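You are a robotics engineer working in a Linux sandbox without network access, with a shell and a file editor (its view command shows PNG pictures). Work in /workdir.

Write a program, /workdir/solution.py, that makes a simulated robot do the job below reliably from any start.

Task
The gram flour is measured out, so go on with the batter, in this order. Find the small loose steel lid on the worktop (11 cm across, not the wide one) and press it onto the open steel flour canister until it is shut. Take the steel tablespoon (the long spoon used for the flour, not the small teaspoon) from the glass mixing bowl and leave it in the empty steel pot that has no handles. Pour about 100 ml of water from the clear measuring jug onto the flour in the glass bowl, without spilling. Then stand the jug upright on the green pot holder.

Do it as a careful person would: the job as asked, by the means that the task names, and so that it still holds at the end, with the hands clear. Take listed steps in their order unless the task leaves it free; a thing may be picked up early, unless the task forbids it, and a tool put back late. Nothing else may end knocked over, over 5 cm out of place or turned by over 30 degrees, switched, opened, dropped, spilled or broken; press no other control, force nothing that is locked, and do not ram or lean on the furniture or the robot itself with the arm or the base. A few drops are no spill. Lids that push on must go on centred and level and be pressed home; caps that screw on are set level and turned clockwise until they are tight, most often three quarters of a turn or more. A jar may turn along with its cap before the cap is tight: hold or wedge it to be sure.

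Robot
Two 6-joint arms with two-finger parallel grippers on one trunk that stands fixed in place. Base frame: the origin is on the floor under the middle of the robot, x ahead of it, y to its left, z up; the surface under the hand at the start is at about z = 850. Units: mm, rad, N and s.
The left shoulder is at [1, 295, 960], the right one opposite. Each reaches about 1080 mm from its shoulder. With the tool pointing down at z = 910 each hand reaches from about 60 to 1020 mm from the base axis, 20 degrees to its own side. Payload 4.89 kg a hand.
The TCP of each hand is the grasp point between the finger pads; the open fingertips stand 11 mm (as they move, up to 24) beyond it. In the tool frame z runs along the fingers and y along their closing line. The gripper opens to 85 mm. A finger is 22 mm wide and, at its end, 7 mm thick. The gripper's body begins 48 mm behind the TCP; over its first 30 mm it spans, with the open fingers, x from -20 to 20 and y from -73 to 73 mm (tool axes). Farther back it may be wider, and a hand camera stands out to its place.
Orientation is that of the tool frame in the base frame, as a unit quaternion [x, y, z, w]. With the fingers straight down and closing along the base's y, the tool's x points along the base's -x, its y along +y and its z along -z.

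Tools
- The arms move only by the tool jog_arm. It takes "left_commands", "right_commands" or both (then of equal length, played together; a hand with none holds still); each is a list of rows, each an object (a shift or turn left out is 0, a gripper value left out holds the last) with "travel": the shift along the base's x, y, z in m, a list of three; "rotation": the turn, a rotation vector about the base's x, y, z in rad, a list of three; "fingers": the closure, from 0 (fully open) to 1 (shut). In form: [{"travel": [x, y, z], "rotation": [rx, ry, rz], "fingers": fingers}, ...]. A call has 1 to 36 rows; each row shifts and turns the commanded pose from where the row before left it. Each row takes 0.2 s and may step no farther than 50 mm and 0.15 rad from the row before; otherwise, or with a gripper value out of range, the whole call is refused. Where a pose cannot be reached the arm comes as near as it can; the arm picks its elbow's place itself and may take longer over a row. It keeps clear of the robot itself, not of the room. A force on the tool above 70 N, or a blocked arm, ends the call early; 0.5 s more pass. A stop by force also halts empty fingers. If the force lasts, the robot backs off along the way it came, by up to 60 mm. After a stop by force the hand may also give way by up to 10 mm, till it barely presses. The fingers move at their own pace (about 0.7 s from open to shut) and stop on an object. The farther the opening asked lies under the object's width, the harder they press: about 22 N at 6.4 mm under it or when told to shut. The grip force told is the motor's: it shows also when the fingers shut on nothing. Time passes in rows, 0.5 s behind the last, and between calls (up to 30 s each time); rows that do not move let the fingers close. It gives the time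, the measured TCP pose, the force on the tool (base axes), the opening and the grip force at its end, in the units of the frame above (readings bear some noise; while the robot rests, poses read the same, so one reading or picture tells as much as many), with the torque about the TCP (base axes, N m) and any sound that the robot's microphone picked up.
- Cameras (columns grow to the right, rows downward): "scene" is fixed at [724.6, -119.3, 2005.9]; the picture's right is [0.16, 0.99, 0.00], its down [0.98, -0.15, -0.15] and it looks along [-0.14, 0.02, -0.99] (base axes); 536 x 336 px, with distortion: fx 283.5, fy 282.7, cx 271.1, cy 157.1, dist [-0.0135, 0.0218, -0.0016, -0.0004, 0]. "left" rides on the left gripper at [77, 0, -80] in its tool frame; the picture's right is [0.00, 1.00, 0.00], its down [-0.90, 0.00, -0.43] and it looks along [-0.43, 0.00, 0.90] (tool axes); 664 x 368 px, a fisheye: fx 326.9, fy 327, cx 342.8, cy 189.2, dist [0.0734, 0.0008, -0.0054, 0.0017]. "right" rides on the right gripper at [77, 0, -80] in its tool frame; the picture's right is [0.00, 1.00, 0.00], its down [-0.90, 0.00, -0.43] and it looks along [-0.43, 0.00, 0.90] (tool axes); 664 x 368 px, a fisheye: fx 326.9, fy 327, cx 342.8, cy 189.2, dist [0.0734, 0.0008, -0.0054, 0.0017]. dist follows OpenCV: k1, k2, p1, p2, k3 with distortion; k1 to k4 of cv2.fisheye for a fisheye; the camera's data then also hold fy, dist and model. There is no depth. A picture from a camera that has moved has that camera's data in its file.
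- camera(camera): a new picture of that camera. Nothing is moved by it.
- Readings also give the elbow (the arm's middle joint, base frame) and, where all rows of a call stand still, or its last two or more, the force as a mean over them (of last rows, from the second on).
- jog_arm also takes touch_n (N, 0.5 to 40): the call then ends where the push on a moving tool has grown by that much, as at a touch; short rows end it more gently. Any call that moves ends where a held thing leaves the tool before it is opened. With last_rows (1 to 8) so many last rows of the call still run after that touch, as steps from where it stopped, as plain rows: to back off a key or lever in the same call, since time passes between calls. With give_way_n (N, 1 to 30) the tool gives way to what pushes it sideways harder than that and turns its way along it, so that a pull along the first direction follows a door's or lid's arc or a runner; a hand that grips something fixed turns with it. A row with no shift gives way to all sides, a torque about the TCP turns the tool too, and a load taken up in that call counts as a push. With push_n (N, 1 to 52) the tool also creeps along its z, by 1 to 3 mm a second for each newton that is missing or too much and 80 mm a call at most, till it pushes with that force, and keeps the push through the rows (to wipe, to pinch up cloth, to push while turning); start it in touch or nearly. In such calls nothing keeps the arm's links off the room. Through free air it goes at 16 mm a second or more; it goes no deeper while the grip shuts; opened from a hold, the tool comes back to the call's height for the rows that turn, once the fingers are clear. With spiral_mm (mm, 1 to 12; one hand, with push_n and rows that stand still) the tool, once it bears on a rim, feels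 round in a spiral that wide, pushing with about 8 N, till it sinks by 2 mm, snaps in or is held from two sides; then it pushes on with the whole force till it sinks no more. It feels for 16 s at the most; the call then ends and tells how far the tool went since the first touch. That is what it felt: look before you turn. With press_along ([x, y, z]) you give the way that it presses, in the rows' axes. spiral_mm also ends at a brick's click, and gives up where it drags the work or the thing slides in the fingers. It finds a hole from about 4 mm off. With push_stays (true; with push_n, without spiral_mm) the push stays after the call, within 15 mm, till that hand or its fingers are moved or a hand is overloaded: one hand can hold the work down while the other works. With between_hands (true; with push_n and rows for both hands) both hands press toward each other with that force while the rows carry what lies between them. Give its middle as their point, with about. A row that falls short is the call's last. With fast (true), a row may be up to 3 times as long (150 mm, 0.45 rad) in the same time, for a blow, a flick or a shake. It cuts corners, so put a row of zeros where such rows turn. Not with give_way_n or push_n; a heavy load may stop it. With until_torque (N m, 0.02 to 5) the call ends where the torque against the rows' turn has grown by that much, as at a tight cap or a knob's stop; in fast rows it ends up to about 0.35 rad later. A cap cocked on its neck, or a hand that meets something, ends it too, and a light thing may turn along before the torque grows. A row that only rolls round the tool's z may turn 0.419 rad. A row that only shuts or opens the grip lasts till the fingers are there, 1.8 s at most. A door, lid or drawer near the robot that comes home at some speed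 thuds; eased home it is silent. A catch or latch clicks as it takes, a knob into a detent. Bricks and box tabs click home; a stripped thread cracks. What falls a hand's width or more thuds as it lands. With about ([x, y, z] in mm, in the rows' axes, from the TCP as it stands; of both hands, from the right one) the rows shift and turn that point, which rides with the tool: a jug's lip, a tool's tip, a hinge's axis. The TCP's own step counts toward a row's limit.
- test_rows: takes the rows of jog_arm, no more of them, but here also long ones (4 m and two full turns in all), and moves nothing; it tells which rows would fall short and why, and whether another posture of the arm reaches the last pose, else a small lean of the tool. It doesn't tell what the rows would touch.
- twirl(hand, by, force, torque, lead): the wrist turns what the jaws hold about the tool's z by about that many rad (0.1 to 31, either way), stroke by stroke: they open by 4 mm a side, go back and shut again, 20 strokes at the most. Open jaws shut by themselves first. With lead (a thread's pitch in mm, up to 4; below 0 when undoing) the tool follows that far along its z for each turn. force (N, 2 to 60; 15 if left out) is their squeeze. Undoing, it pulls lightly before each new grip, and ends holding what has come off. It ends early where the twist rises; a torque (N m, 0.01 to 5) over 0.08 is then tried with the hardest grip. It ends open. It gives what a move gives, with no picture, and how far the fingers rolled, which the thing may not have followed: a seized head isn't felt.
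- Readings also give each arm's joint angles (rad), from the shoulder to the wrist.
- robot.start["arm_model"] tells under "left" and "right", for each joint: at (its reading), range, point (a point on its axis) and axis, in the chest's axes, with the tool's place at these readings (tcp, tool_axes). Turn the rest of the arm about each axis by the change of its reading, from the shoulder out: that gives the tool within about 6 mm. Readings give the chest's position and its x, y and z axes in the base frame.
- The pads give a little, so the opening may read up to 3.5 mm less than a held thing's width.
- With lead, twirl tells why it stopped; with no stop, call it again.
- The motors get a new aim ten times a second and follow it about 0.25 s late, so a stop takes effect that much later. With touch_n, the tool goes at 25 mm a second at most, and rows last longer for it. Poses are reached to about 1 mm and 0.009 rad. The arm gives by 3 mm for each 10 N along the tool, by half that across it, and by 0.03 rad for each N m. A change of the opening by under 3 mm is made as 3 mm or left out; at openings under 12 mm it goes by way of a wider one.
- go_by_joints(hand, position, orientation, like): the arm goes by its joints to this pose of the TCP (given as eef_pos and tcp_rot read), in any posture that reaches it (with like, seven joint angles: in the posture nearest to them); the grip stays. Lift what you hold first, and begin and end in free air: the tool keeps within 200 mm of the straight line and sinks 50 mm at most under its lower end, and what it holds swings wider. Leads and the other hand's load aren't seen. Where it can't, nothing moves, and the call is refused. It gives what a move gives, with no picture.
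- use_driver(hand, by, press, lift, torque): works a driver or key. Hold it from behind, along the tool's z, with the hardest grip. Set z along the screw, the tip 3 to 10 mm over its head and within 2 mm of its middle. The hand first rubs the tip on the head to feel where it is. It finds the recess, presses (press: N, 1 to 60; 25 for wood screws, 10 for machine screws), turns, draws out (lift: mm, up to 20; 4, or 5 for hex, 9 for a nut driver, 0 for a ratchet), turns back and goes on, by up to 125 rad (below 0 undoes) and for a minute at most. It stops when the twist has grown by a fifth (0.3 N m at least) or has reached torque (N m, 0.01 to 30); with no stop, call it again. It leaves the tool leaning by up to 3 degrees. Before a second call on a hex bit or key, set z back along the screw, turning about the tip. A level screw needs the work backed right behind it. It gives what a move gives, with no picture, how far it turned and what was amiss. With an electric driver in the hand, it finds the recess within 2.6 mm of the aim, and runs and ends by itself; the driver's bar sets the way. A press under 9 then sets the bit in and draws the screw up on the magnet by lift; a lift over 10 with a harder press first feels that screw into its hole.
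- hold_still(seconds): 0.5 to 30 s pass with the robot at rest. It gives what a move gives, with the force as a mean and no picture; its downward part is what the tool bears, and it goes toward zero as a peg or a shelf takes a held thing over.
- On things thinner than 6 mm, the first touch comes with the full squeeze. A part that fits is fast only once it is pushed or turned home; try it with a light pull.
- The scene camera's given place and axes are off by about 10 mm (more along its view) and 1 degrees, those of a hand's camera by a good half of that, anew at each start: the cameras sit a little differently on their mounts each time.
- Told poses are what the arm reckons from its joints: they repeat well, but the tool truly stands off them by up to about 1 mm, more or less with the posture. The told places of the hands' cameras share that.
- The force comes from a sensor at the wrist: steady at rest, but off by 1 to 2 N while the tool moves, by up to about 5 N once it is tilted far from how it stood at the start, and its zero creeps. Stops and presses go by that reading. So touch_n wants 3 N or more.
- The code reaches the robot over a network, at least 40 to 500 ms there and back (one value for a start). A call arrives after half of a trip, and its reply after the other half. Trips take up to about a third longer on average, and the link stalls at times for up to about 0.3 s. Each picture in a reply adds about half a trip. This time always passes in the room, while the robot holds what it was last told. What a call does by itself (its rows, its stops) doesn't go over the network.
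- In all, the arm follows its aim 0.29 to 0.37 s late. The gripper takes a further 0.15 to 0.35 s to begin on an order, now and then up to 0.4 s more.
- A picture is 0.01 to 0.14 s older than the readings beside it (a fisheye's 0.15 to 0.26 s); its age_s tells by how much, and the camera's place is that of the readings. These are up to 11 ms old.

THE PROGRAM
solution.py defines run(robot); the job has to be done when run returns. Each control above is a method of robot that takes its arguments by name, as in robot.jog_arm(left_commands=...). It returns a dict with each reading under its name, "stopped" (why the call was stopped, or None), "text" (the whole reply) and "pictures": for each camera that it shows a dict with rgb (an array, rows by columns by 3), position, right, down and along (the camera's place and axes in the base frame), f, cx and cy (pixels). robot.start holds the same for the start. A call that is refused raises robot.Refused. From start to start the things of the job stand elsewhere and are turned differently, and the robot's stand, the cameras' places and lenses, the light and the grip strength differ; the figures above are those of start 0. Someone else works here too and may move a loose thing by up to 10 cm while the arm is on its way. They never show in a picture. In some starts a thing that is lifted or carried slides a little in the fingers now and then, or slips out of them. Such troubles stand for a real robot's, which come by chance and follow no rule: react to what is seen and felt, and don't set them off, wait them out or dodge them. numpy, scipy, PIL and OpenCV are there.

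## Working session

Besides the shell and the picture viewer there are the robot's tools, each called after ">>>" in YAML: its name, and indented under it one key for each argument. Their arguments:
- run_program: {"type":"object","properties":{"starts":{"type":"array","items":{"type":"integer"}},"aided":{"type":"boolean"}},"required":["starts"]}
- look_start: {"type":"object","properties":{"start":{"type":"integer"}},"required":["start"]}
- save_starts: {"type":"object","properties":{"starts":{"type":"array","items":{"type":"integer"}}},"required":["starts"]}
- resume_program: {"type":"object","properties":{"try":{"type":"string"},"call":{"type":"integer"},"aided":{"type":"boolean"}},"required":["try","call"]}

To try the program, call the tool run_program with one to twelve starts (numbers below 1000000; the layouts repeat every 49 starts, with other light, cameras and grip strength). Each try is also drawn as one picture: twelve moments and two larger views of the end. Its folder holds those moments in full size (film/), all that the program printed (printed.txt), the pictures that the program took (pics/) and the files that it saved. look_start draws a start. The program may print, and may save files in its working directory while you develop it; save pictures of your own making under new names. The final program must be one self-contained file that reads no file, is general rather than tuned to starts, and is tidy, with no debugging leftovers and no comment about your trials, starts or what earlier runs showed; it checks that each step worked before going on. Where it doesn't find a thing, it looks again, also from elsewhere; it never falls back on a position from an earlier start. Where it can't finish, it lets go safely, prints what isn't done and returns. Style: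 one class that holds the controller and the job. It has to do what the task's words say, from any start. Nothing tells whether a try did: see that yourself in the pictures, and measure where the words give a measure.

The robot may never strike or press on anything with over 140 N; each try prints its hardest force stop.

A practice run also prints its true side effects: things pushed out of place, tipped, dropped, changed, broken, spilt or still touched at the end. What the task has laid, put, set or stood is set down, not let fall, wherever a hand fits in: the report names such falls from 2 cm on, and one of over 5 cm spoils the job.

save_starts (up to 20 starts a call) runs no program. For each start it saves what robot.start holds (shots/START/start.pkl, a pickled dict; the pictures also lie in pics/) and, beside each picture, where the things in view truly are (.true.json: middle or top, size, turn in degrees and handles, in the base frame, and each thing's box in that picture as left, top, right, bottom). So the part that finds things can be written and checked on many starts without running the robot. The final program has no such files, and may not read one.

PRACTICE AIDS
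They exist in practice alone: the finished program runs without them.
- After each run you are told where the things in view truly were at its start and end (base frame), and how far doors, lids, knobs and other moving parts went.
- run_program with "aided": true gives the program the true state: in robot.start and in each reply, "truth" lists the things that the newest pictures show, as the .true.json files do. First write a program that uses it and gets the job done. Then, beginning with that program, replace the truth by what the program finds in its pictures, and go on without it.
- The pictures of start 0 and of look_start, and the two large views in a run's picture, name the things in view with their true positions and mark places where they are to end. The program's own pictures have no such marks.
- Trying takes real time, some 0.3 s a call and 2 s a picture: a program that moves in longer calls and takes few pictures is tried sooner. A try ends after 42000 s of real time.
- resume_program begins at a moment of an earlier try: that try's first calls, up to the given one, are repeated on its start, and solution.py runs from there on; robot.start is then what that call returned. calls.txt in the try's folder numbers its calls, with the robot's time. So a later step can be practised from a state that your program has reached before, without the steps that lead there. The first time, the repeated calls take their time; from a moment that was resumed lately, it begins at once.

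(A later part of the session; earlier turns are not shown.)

>>> run_program:
  starts: [20,21,22,23,24,25,26,27,28,29,30,31]
  aided: true

```text
start 20: the program ran to its end; ended at 343 s after 185 calls; force stops 0; side effects: none; picture: runs/023_start20/film.png
truly, at the start (base frame, mm): gram flour canister middle [417.0, 146.0, 912.0], turned -85.0 degrees; steel tablespoon middle [868.0, -117.0, 905.0], turned -152.0 degrees; small steel pot middle [355.0, -97.0, 894.0], turned 73.0 degrees; measuring jug middle [715.0, -265.0, 922.0], turned -125.0 degrees; glass mixing bowl middle [902.0, -81.0, 890.0], turned -90.0 degrees; pot holder middle [383.0, -342.0, 856.0], turned -67.0 degrees; ladle middle [600.0, -50.0, 894.0], turned -86.0 degrees; gram flour canister lid middle [440.0, 310.0, 859.0], turned -90.0 degrees
truly, at the end (base frame, mm): gram flour canister middle [416.0, 147.0, 912.0], turned -86.0 degrees; steel tablespoon middle [868.0, -117.0, 905.0], turned -152.0 degrees; small steel pot middle [355.0, -97.0, 894.0], turned 73.0 degrees; measuring jug middle [715.0, -265.0, 922.0], turned -125.0 degrees; glass mixing bowl middle [902.0, -81.0, 890.0], turned -90.0 degrees; pot holder middle [383.0, -342.0, 856.0], turned -67.0 degrees; gram flour canister lid middle [396.0, 159.0, 979.0], turned -107.0 degrees
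truly, parts that move: kitchen scale tare button slides from 0 (shut) to 2 (open) mm: -0 at the start, -0 to -0 on the way, -0 at the end; top brown cabinet drawer slides from 0 (shut) to 575 (open) mm: 0 at the start, 0 to 0 on the way, 0 at the end; big burner knob turns from 0 (shut) to 170 (open) degrees: 0 at the start, 0 to 0 on the way, 0 at the end
Stopped: the canister was not found. Not done: press the lid onto the canister; leave the tablespoon in the pot; pour 100 ml of water onto the flour; stand the jug on the pot holder.

start 21: the program ran to its end; ended at 442 s after 226 calls; force stops 0; side effects: none; picture: runs/023_start21/film.png
truly, at the start (base frame, mm): gram flour canister middle [433.0, 92.0, 912.0], turned -149.0 degrees; steel tablespoon middle [868.0, -167.0, 905.0], turned -152.0 degrees; small steel pot middle [365.0, -103.0, 894.0], turned -123.0 degrees; measuring jug middle [690.0, -343.0, 922.0], turned -172.0 degrees; glass mixing bowl middle [902.0, -131.0, 890.0], turned -90.0 degrees; pot holder middle [368.0, -389.0, 856.0], turned -179.0 degrees; ladle middle [600.0, -100.0, 894.0], turned -86.0 degrees; chopped coriander bowl middle [705.0, -90.0, 868.0], turned -90.0 degrees; steel kadai pan middle [745.0, -640.0, 1036.0], turned -65.0 degrees; gram flour canister lid middle [440.0, 260.0, 859.0], turned -90.0 degrees; big burner knob middle [556.0, -640.0, 906.0], turned to 0.0 degrees (shut 0.0, open 170.0); skimmer middle [931.0, -520.0, 1237.0], turned -175.0 degrees; big burner pan support middle [745.0, -640.0, 964.0], turned -90.0 degrees; pot cupboard drawer middle [570.0, -340.0, 726.0], slid to 0.0 (shut 0.0, open 575.0)
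truly, at the end (base frame, mm): gram flour canister middle [438.0, 88.0, 912.0], turned -143.0 degrees; steel tablespoon middle [346.0, -125.0, 904.0], turned -131.0 degrees; small steel pot middle [365.0, -103.0, 894.0], turned -123.0 degrees; measuring jug middle [370.0, -363.0, 933.0], turned 84.0 degrees; glass mixing bowl middle [902.0, -131.0, 890.0], turned -90.0 degrees; pot holder middle [368.0, -389.0, 856.0], turned -179.0 degrees
truly, parts that move: big burner knob turns from 0 (shut) to 170 (open) degrees: 0 at the start, 0 to 0 on the way, 0 at the end; pot cupboard drawer slides from 0 (shut) to 575 (open) mm: 0 at the start, 0 to 0 on the way, 0 at the end; kitchen scale tare button slides from 0 (shut) to 2 (open) mm: -0 at the start, -0 to -0 on the way, -0 at the end; top brown cabinet drawer slides from 0 (shut) to 575 (open) mm: 0 at the start, 0 to 0 on the way, 0 at the end
Poured about 93 ml.

start 22: the program ran to its end; ended at 460 s after 247 calls; force stops 0; side effects: none; picture: runs/023_start22/film.png
truly, at the start (base frame, mm): gram flour canister middle [397.0, 145.0, 912.0], turned 153.0 degrees; steel tablespoon middle [918.0, -117.0, 905.0], turned -152.0 degrees; small steel pot middle [480.0, -60.0, 894.0], turned -90.0 degrees; measuring jug middle [718.0, -307.0, 922.0], turned 0.0 degrees; glass mixing bowl middle [952.0, -81.0, 890.0], turned -90.0 degrees; pot holder middle [424.0, -286.0, 856.0], turned 24.0 degrees; ladle middle [650.0, -50.0, 894.0], turned -86.0 degrees; gram flour canister lid middle [490.0, 310.0, 859.0], turned -90.0 degrees; chopped coriander bowl middle [755.0, -40.0, 868.0], turned -90.0 degrees
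truly, at the end (base frame, mm): gram flour canister middle [397.0, 141.0, 912.0], turned 155.0 degrees; steel tablespoon middle [458.0, -78.0, 904.0], turned -142.0 degrees; small steel pot middle [480.0, -60.0, 894.0], turned -90.0 degrees; measuring jug middle [430.0, -284.0, 933.0], turned 82.0 degrees; glass mixing bowl middle [952.0, -81.0, 890.0], turned -90.0 degrees; pot holder middle [425.0, -285.0, 856.0], turned 24.0 degrees; gram flour canister lid middle [397.0, 141.0, 970.0], turned -93.0 degrees
truly, parts that move: kitchen scale tare button slides from 0 (shut) to 2 (open) mm: -0 at the start, -0 to -0 on the way, -0 at the end; top brown cabinet drawer slides from 0 (shut) to 575 (open) mm: 0 at the start, 0 to 0 on the way, 0 at the end; big burner knob turns from 0 (shut) to 170 (open) degrees: 0 at the start, 0 to 0 on the way, 0 at the end; pot cupboard drawer slides from 0 (shut) to 575 (open) mm: 0 at the start, 0 to 0 on the way, 0 at the end
Poured about 98 ml.

start 23: the program ran to its end; ended at 438 s after 222 calls; force stops 0; side effects: none; picture: runs/023_start23/film.png
truly, at the start (base frame, mm): gram flour canister middle [378.0, 117.0, 912.0], turned 13.0 degrees; steel tablespoon middle [918.0, -167.0, 905.0], turned -152.0 degrees; small steel pot middle [430.0, -123.0, 894.0], turned 168.0 degrees; measuring jug middle [752.0, -361.0, 922.0], turned -168.0 degrees; glass mixing bowl middle [952.0, -131.0, 890.0], turned -90.0 degrees; pot holder middle [433.0, -402.0, 856.0], turned -5.0 degrees; gram flour canister lid middle [490.0, 260.0, 859.0], turned -90.0 degrees; chopped onion bowl middle [750.0, 100.0, 868.0], turned -90.0 degrees
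truly, at the end (base frame, mm): gram flour canister middle [379.0, 114.0, 912.0], turned 23.0 degrees; steel tablespoon middle [409.0, -142.0, 904.0], turned -140.0 degrees; small steel pot middle [430.0, -123.0, 894.0], turned 168.0 degrees; measuring jug middle [433.0, -402.0, 933.0], turned 81.0 degrees; glass mixing bowl middle [952.0, -131.0, 890.0], turned -90.0 degrees; pot holder middle [434.0, -402.0, 856.0], turned -5.0 degrees
truly, parts that move: kitchen scale tare button slides from 0 (shut) to 2 (open) mm: -0 at the start, -0 to -0 on the way, -0 at the end; top brown cabinet drawer slides from 0 (shut) to 575 (open) mm: 0 at the start, 0 to 0 on the way, 0 at the end; big burner knob turns from 0 (shut) to 170 (open) degrees: 0 at the start, 0 to 0 on the way, 0 at the end; pot cupboard drawer slides from 0 (shut) to 575 (open) mm: 0 at the start, 0 to 0 on the way, 0 at the end
Poured about 88 ml.

start 24: the program ran to its end; ended at 398 s after 225 calls; force stops 0; side effects: none; picture: runs/023_start24/film.png
truly, at the start (base frame, mm): gram flour canister middle [434.0, 169.0, 912.0], turned -90.0 degrees; steel tablespoon middle [868.0, -117.0, 905.0], turned -152.0 degrees; small steel pot middle [385.0, -11.0, 894.0], turned 37.0 degrees; measuring jug middle [793.0, -299.0, 922.0], turned 87.0 degrees; glass mixing bowl middle [902.0, -81.0, 890.0], turned -90.0 degrees; pot holder middle [389.0, -272.0, 856.0], turned 126.0 degrees; chopped onion bowl middle [700.0, 150.0, 868.0], turned -90.0 degrees; gram flour canister lid middle [440.0, 310.0, 859.0], turned -90.0 degrees; chopped green chilli bowl middle [695.0, 55.0, 868.0], turned -90.0 degrees; spice box lid middle [645.0, 360.0, 857.0], turned -90.0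 degrees; chopped coriander bowl middle [705.0, -40.0, 868.0], turned -90.0 degrees; ladle middle [600.0, -50.0, 894.0], turned -86.0 degrees; coriander powder cup middle [822.0, 313.0, 868.0], turned -90.0 degrees
truly, at the end (base frame, mm): gram flour canister middle [436.0, 169.0, 912.0], turned -88.0 degrees; steel tablespoon middle [368.0, -34.0, 904.0], turned -131.0 degrees; small steel pot middle [385.0, -11.0, 894.0], turned 37.0 degrees; measuring jug middle [401.0, -253.0, 933.0], turned 83.0 degrees; glass mixing bowl middle [902.0, -81.0, 890.0], turned -90.0 degrees; pot holder middle [388.0, -271.0, 856.0], turned 126.0 degrees; gram flour canister lid middle [436.0, 169.0, 970.0], turned -84.0 degrees
truly, parts that move: kitchen scale tare button slides from 0 (shut) to 2 (open) mm: -0 at the start, -0 to -0 on the way, -0 at the end; top brown cabinet drawer slides from 0 (shut) to 575 (open) mm: 0 at the start, 0 to 0 on the way, 0 at the end; big burner knob turns from 0 (shut) to 170 (open) degrees: 0 at the start, 0 to 0 on the way, 0 at the end; pot cupboard drawer slides from 0 (shut) to 575 (open) mm: 0 at the start, 0 to 0 on the way, 0 at the end
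Poured about 97 ml.

start 25: the program ran to its end; ended at 534 s after 267 calls; force stops 0; side effects: none; picture: runs/023_start25/film.png
truly, at the start (base frame, mm): gram flour canister middle [431.0, 114.0, 912.0], turned -137.0 degrees; steel tablespoon middle [918.0, -117.0, 905.0], turned -152.0 degrees; small steel pot middle [451.0, -67.0, 894.0], turned -80.0 degrees; measuring jug middle [814.0, -288.0, 922.0], turned -163.0 degrees; glass mixing bowl middle [952.0, -81.0, 890.0], turned -90.0 degrees; pot holder middle [467.0, -374.0, 856.0], turned -124.0 degrees; gram flour canister lid middle [490.0, 310.0, 859.0], turned -90.0 degrees; ladle middle [650.0, -50.0, 894.0], turned -86.0 degrees; big burner knob middle [606.0, -590.0, 906.0], turned to 0.0 degrees (shut 0.0, open 170.0); steel kadai pan middle [795.0, -590.0, 1036.0], turned -65.0 degrees; chopped onion bowl middle [750.0, 150.0, 868.0], turned -90.0 degrees; spice box lid middle [695.0, 360.0, 857.0], turned -90.0 degrees; big burner pan support middle [795.0, -590.0, 964.0], turned -90.0 degrees; teaspoon middle [500.0, 500.0, 857.0], turned -90.0 degrees
truly, at the end (base frame, mm): gram flour canister middle [432.0, 111.0, 912.0], turned -138.0 degrees; steel tablespoon middle [430.0, -86.0, 904.0], turned -141.0 degrees; small steel pot middle [451.0, -67.0, 894.0], turned -80.0 degrees; measuring jug middle [459.0, -353.0, 933.0], turned 82.0 degrees; glass mixing bowl middle [952.0, -81.0, 890.0], turned -90.0 degrees; pot holder middle [467.0, -375.0, 856.0], turned -124.0 degrees
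truly, parts that move: big burner knob turns from 0 (shut) to 170 (open) degrees: 0 at the start, 0 to 0 on the way, 0 at the end; kitchen scale tare button slides from 0 (shut) to 2 (open) mm: -0 at the start, -0 to -0 on the way, -0 at the end; top brown cabinet drawer slides from 0 (shut) to 575 (open) mm: 0 at the start, 0 to 0 on the way, 0 at the end; second brown cabinet drawer slides from 0 (shut) to 575 (open) mm: 0 at the start, 0 to 0 on the way, 0 at the end; pot cupboard drawer slides from 0 (shut) to 575 (open) mm: 0 at the start, 0 to 0 on the way, 0 at the end
Poured about 93 ml.

start 26: the program ran to its end; ended at 402 s after 225 calls; force stops 0; side effects: none; picture: runs/023_start26/film.png
truly, at the start (base frame, mm): gram flour canister middle [405.0, 75.0, 912.0], turned 170.0 degrees; steel tablespoon middle [868.0, -167.0, 905.0], turned -152.0 degrees; small steel pot middle [402.0, -122.0, 894.0], turned -53.0 degrees; measuring jug middle [731.0, -344.0, 922.0], turned -5.0 degrees; glass mixing bowl middle [902.0, -131.0, 890.0], turned -90.0 degrees; pot holder middle [389.0, -378.0, 856.0], turned -150.0 degrees; ladle middle [600.0, -100.0, 894.0], turned -86.0 degrees; gram flour canister lid middle [440.0, 260.0, 859.0], turned -90.0 degrees; steel kadai pan middle [745.0, -640.0, 1036.0], turned -65.0 degrees; skimmer middle [931.0, -520.0, 1237.0], turned -175.0 degrees; big burner knob middle [556.0, -640.0, 906.0], turned to 0.0 degrees (shut 0.0, open 170.0)
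truly, at the end (base frame, mm): gram flour canister middle [407.0, 72.0, 912.0], turned 173.0 degrees; steel tablespoon middle [381.0, -141.0, 904.0], turned -142.0 degrees; small steel pot middle [401.0, -122.0, 894.0], turned -53.0 degrees; measuring jug middle [384.0, -355.0, 933.0], turned 84.0 degrees; glass mixing bowl middle [902.0, -131.0, 890.0], turned -90.0 degrees; pot holder middle [389.0, -379.0, 856.0], turned -150.0 degrees
truly, parts that move: big burner knob turns from 0 (shut) to 170 (open) degrees: 0 at the start, 0 to 0 on the way, 0 at the end; kitchen scale tare button slides from 0 (shut) to 2 (open) mm: -0 at the start, -0 to -0 on the way, -0 at the end; pot cupboard drawer slides from 0 (shut) to 575 (open) mm: 0 at the start, 0 to 0 on the way, 0 at the end
Poured about 91 ml.

start 27: the program ran to its end; ended at 446 s after 223 calls; force stops 0; side effects: none; picture: runs/023_start27/film.png
truly, at the start (base frame, mm): gram flour canister middle [455.0, 70.0, 912.0], turned 5.0 degrees; steel tablespoon middle [868.0, -167.0, 905.0], turned -152.0 degrees; small steel pot middle [385.0, -116.0, 894.0], turned -54.0 degrees; measuring jug middle [907.0, -347.0, 922.0], turned 87.0 degrees; glass mixing bowl middle [902.0, -131.0, 890.0], turned -90.0 degrees; pot holder middle [413.0, -407.0, 856.0], turned -104.0 degrees; ladle middle [600.0, -100.0, 894.0], turned -86.0 degrees; gram flour canister lid middle [440.0, 260.0, 859.0], turned -90.0 degrees; chopped onion bowl middle [700.0, 100.0, 868.0], turned -90.0 degrees; chopped coriander bowl middle [705.0, -90.0, 868.0], turned -90.0 degrees; chopped green chilli bowl middle [695.0, 5.0, 868.0], turned -90.0 degrees; spice box lid middle [645.0, 310.0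, 857.0], turned -90.0 degrees
truly, at the end (base frame, mm): gram flour canister middle [459.0, 68.0, 912.0], turned 5.0 degrees; steel tablespoon middle [364.0, -136.0, 904.0], turned -140.0 degrees; small steel pot middle [385.0, -116.0, 894.0], turned -54.0 degrees; measuring jug middle [405.0, -389.0, 933.0], turned 83.0 degrees; glass mixing bowl middle [902.0, -131.0, 890.0], turned -90.0 degrees; pot holder middle [413.0, -408.0, 856.0], turned -104.0 degrees
truly, parts that move: kitchen scale tare button slides from 0 (shut) to 2 (open) mm: -0 at the start, -0 to -0 on the way, -0 at the end; big burner knob turns from 0 (shut) to 170 (open) degrees: 0 at the start, 0 to 0 on the way, 0 at the end; pot cupboard drawer slides from 0 (shut) to 575 (open) mm: 0 at the start, 0 to 0 on the way, 0 at the end
Poured about 105 ml.

start 28: the program ran to its end; ended at 390 s after 224 calls; force stops 0; side effects: none; picture: runs/023_start28/film.png
truly, at the start (base frame, mm): gram flour canister middle [536.0, 131.0, 912.0], turned 170.0 degrees; steel tablespoon middle [918.0, -167.0, 905.0], turned -152.0 degrees; small steel pot middle [471.0, -83.0, 894.0], turned -141.0 degrees; measuring jug middle [828.0, -350.0, 922.0], turned -2.0 degrees; glass mixing bowl middle [952.0, -131.0, 890.0], turned -90.0 degrees; pot holder middle [470.0, -420.0, 856.0], turned 2.0 degrees; gram flour canister lid middle [490.0, 260.0, 859.0], turned -90.0 degrees; ladle middle [650.0, -100.0, 894.0], turned -86.0 degrees
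truly, at the end (base frame, mm): gram flour canister middle [532.0, 128.0, 912.0], turned 169.0 degrees; steel tablespoon middle [450.0, -103.0, 904.0], turned -141.0 degrees; small steel pot middle [471.0, -83.0, 894.0], turned -141.0 degrees; measuring jug middle [470.0, -418.0, 933.0], turned 90.0 degrees; glass mixing bowl middle [952.0, -131.0, 890.0], turned -90.0 degrees; pot holder middle [471.0, -420.0, 856.0], turned 2.0 degrees
truly, parts that move: kitchen scale tare button slides from 0 (shut) to 2 (open) mm: -0 at the start, -0 to -0 on the way, -0 at the end; big burner knob turns from 0 (shut) to 170 (open) degrees: 0 at the start, 0 to 0 on the way, 0 at the end; pot cupboard drawer slides from 0 (shut) to 575 (open) mm: 0 at the start, 0 to 0 on the way, 0 at the end
Poured about 110 ml.

start 29: the program ran to its end; ended at 399 s after 222 calls; force stops 0; side effects: none; picture: runs/023_start29/film.png
truly, at the start (base frame, mm): gram flour canister middle [508.0, 214.0, 912.0], turned 137.0 degrees; steel tablespoon middle [918.0, -67.0, 905.0], turned -152.0 degrees; small steel pot middle [462.0, 36.0, 894.0], turned -177.0 degrees; measuring jug middle [740.0, -264.0, 922.0], turned -7.0 degrees; glass mixing bowl middle [952.0, -31.0, 890.0], turned -90.0 degrees; pot holder middle [409.0, -232.0, 856.0], turned 95.0 degrees; ladle middle [650.0, 0.0, 894.0], turned -86.0 degrees; steel kadai pan middle [795.0, -540.0, 1036.0], turned -65.0 degrees; gram flour canister lid middle [490.0, 360.0, 859.0], turned -90.0 degrees; big burner knob middle [606.0, -540.0, 906.0], turned to 0.0 degrees (shut 0.0, open 170.0); big burner pan support middle [795.0, -540.0, 964.0], turned -90.0 degrees; skimmer middle [981.0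, -420.0, 1237.0], turned -175.0 degrees
truly, at the end (base frame, mm): gram flour canister middle [508.0, 212.0, 912.0], turned 140.0 degrees; steel tablespoon middle [445.0, 11.0, 905.0], turned -133.0 degrees; small steel pot middle [461.0, 35.0, 894.0], turned -177.0 degrees; measuring jug middle [425.0, -222.0, 933.0], turned 78.0 degrees; glass mixing bowl middle [952.0, -31.0, 890.0], turned -90.0 degrees; pot holder middle [409.0, -232.0, 856.0], turned 95.0 degrees; gram flour canister lid middle [508.0, 212.0, 970.0], turned -84.0 degrees
truly, parts that move: big burner knob turns from 0 (shut) to 170 (open) degrees: 0 at the start, 0 to 0 on the way, 0 at the end; kitchen scale tare button slides from 0 (shut) to 2 (open) mm: -0 at the start, -0 to -0 on the way, -0 at the end; pot cupboard drawer slides from 0 (shut) to 575 (open) mm: 0 at the start, 0 to 0 on the way, 0 at the end
Poured about 107 ml.

start 30: the program ran to its end; ended at 173 s after 109 calls; force stops 0; side effects: none; picture: runs/023_start30/film.png
truly, at the start (base frame, mm): gram flour canister middle [419.0, 219.0, 912.0], turned -167.0 degrees; steel tablespoon middle [918.0, -67.0, 905.0], turned -152.0 degrees; small steel pot middle [416.0, -17.0, 894.0], turned -84.0 degrees; measuring jug middle [690.0, -254.0, 922.0], turned -174.0 degrees; glass mixing bowl middle [952.0, -31.0, 890.0], turned -90.0 degrees; pot holder middle [464.0, -242.0, 856.0], turned 19.0 degrees; ladle middle [650.0, 0.0, 894.0], turned -86.0 degrees; gram flour canister lid middle [490.0, 360.0, 859.0], turned -90.0 degrees
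truly, at the end (base frame, mm): gram flour canister middle [419.0, 219.0, 912.0], turned -167.0 degrees; steel tablespoon middle [918.0, -67.0, 905.0], turned -152.0 degrees; small steel pot middle [416.0, -17.0, 894.0], turned -84.0 degrees; measuring jug middle [690.0, -254.0, 922.0], turned -174.0 degrees; glass mixing bowl middle [952.0, -31.0, 890.0], turned -90.0 degrees; pot holder middle [464.0, -242.0, 856.0], turned 19.0 degrees; gram flour canister lid middle [412.0, 223.0, 980.0], turned -87.0 degrees
truly, parts that move: kitchen scale tare button slides from 0 (shut) to 2 (open) mm: -0 at the start, -0 to -0 on the way, -0 at the end; top brown cabinet drawer slides from 0 (shut) to 575 (open) mm: 0 at the start, 0 to 0 on the way, 0 at the end
Stopped: the canister was not found. Not done: press the lid onto the canister; leave the tablespoon in the pot; pour 100 ml of water onto the flour; stand the jug on the pot holder.

start 31: the program ran to its end; ended at 463 s after 244 calls; force stops 0; side effects: none; picture: runs/023_start31/film.png
truly, at the start (base frame, mm): gram flour canister middle [363.0, 315.0, 912.0], turned -84.0 degrees; steel tablespoon middle [918.0, -67.0, 905.0], turned -152.0 degrees; small steel pot middle [455.0, 117.0, 894.0], turned -114.0 degrees; measuring jug middle [898.0, -259.0, 922.0], turned 167.0 degrees; glass mixing bowl middle [952.0, -31.0, 890.0], turned -90.0 degrees; pot holder middle [451.0, -228.0, 856.0], turned 4.0 degrees; gram flour canister lid middle [490.0, 360.0, 859.0], turned -90.0 degrees; big burner knob middle [606.0, -540.0, 906.0], turned to 0.0 degrees (shut 0.0, open 170.0); ladle middle [650.0, 0.0, 894.0], turned -86.0 degrees; steel kadai pan middle [795.0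, -540.0, 1036.0], turned -65.0 degrees; chopped onion bowl middle [750.0, 200.0, 868.0], turned -90.0 degrees
truly, at the end (base frame, mm): gram flour canister middle [363.0, 312.0, 912.0], turned -87.0 degrees; steel tablespoon middle [435.0, 93.0, 905.0], turned -130.0 degrees; small steel pot middle [455.0, 117.0, 894.0], turned -114.0 degrees; measuring jug middle [454.0, -226.0, 933.0], turned 82.0 degrees; glass mixing bowl middle [952.0, -31.0, 890.0], turned -90.0 degrees; pot holder middle [452.0, -228.0, 856.0], turned 4.0 degrees; gram flour canister lid middle [363.0, 312.0, 970.0], turned -91.0 degrees
truly, parts that move: big burner knob turns from 0 (shut) to 170 (open) degrees: 0 at the start, 0 to 0 on the way, 0 at the end; kitchen scale tare button slides from 0 (shut) to 2 (open) mm: -0 at the start, -0 to -0 on the way, -0 at the end; top brown cabinet drawer slides from 0 (shut) to 575 (open) mm: 0 at the start, 0 to 0 on the way, 0 at the end; second brown cabinet drawer slides from 0 (shut) to 575 (open) mm: 0 at the start, 0 to 0 on the way, 0 at the end; pot cupboard drawer slides from 0 (shut) to 575 (open) mm: 0 at the start, 0 to 0 on the way, 0 at the end
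Poured about 107 ml.
```

```bash
cd /workdir/runs; for s in 20 30; do echo == $s; cut -c1-165 023_start$s/notes.txt | grep -v " spot #" | head -34; done; grep -h "> pour" 023*/notes.txt | sed 's/.*#[0-9]* (\[[^]]*\]//; s/T\[.*\]//' | tr '\n' ';'
```

```text
== 20
    5 > survey #0 (230) = None   
   26   fit_mount #6  = [ 1.1 -1.6 12.   0.   0.1  0.1]   
   54   fit_mount #12  = [ -2.3   3.3 -12.   -0.6  -0.1  -0.1]   
   65   plan_lid_grip #16  = -30   
   85   fit_lid #20  = ([440.1 311.4 850.2] [0.7 0.1 0. ]) T[440, 310, 859] y-90 t0  
  102 STOP take_lid/true_up_lid stopped in row 4 (right hand): the held thing left the tool; t z 882.2 880.9 w55.2
  104   fit_lid #22  = ([441.7 310.9 856.9] [1.2 1.8 0. ]) T[443, 310, 865] y-94 t2  
  104 > take_lid #22  = True T[443, 310, 865] y-94 t2  
  112   fit_lid #24  = None T[443, 310, 859] y-94 t0  
  112 > seat_lid #24  = False T[443, 310, 859] y-94 t0  
  112   fit_lid #26  = None T[443, 310, 859] y-94 t0  
  133   plan_lid_grip #30  = -32   
  152   fit_lid #34  = ([442.7 311.3 850.3] [ 1.  -0.1  0. ]) T[443, 310, 859] y-94 t0  
  170 STOP take_lid/squeeze_lid stopped in row 3 (left hand): the held thing left the tool; th z 879.9 881.8 w58.8
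  174   fit_lid #36  = ([447.2 309.1 851.2] [0.8 1.1 0. ]) T[449, 308, 860] y-100 t1  
  174 > take_lid #36  = False T[449, 308, 860] y-100 t1  
  174   fit_lid #38  = ([447.4 309.1 851.3] [0.8 0.9 0. ]) T[449, 308, 860] y-100 t1  
  199   plan_lid_grip #42  = -32   
  218   fit_lid #46  = ([446.7 309.2 851. ] [1.5 1.1 0. ]) T[448, 307, 859] y-99 t0  
  238   fit_lid #48  = ([446.4 310.3 857.2] [1.1 1.  0. ]) T[448, 308, 866] y-100 t1  
  238 > take_lid #48  = True T[448, 308, 866] y-100 t1  
  248   fit_lid #50  = ([ 415.9  149.8 1072.2] [0.8 0.6 0. ]) T[416, 149, 1081] y-100 t1  
  258 STOP seat_lid/carry_lid stopped in row 8 (left hand): the held thing left the tool; th z 996.0 1007.5 w54.4
  261   fit_lid #52  = ([412.7 149.9 972.6] [-2.8 -6.9  0. ]) T[413, 149, 981] y-103 t9  
  261   fit_lid #54  = ([421.5 143.4 970.8] [ 1.1 -4.7  0. ]) T[413, 149, 981] y-103 t9  
  266 STOP seat_lid/aim_lid/carry_lid stopped in row 9 (right hand): the held thing left the tool; t z 1098.9 1098.2 w58.0
  271   fit_lid #56  = ([ 416.1  147.5 1068.9] [-0.4 -1.3  0. ]) T[416, 147, 1077] y-101 t1  
  271 > seat_lid #56  = False T[416, 147, 1077] y-101 t1  
  271   fit_lid #58  = None T[396, 159, 979] y-107 t20  
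  271 STOP put_lid_back/release_lid stopped in row 1 (right hand): the held thing left the tool; t z 1098.9 1097.9 w57.2
  301 > survey #63 (230) = None   
  322 > survey #68 (480) = None   
== 30
    4 > survey #0 (230) = None   
   23   fit_mount #6  = [ 3.5 -2.8  3.7 -0.5  0.5  0.1]   
   47   fit_mount #12  = [-0.8 -6.9  4.5 -0.7 -0.   0. ]   
   56   plan_lid_grip #16  = -54   
   73   fit_lid #20  = ([488.9 360.  850.7] [ 0.2 -0.6  0. ]) T[490, 360, 859] y-90 t0  
   92   fit_lid #22  = ([490.6 357.8 859. ] [-0.9 -0.9  0. ]) T[491, 359, 868] y-89 t1  
   92 > take_lid #22  = True T[491, 359, 868] y-89 t1  
   99   fit_lid #24  = ([ 416.4  219.2 1076.5] [ 0.  -0.1  0. ]) T[418, 219, 1085] y-89 t0  
  104 STOP seat_lid/true_up_lid stopped in row 3 (right hand): the held thing left the tool; t z 1001.1 1011.6 w58.4
  106   fit_lid #26  = None T[414, 221, 991] y-89 t7  
  112   fit_lid #28  = None T[412, 223, 980] y-87 t14  
  112 > seat_lid #28  = False T[412, 223, 980] y-87 t14  
  112   fit_lid #30  = None T[412, 223, 980] y-87 t14  
  136 > survey #35 (230) = None   
  156 > survey #40 (480) = None   
 66.03) = True  y83 t0 w32.7 (66.03 0.00 0.00); 63.56) = False  y80 t0 w32.0 ; 63.56) = True  y84 t0 w32.4 (63.56 0.00 0.00); 61.78) = True  y83 t0 w31.9 (61.50 0.40 0.40); 60.62) = True  y84 t0 w32.3 (60.62 0.00 0.00); 63.51) = True  y81 t0 w32.0 (63.51 0.00 0.00); 62.10) = True  y85 t0 w32.3 (61.75 0.50 0.50); 63.20) = True  y83 t0 w32.6 (63.20 0.00 0.00); 60.03) = True  y91 t0 w31.9 (59.47 0.80 0.80); 64.75) = True  y84 t0 w32.8 (64.75 0.00 0.00); 62.40) = True  y82 t0 w32.0 (62.40 0.00 -0.60);
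```

```bash
cd /workdir; ls; ls dev; wc -l dev/main.py
```

```text
dev
pics
runs
shots
solution.py
start0
viz
a1.py
base.py
build.py
common.py
core.py
e1.py
e2.py
e3.py
e4.py
e5.py
e6.py
e7.py
e8.py
e9.py
ed.py
kin.py
main.py
mounts.pkl
o1.py
psi.py
psi2.py
reach.py
reach2.py
t1.py
t2.py
t3.py
t4.py
t5.py
tab.py
tail.py
u1.py
u2.py
u3.py
u4.py
u5.py
u6.py
u7.py
u8.py
vis.py
1105 dev/main.py
```

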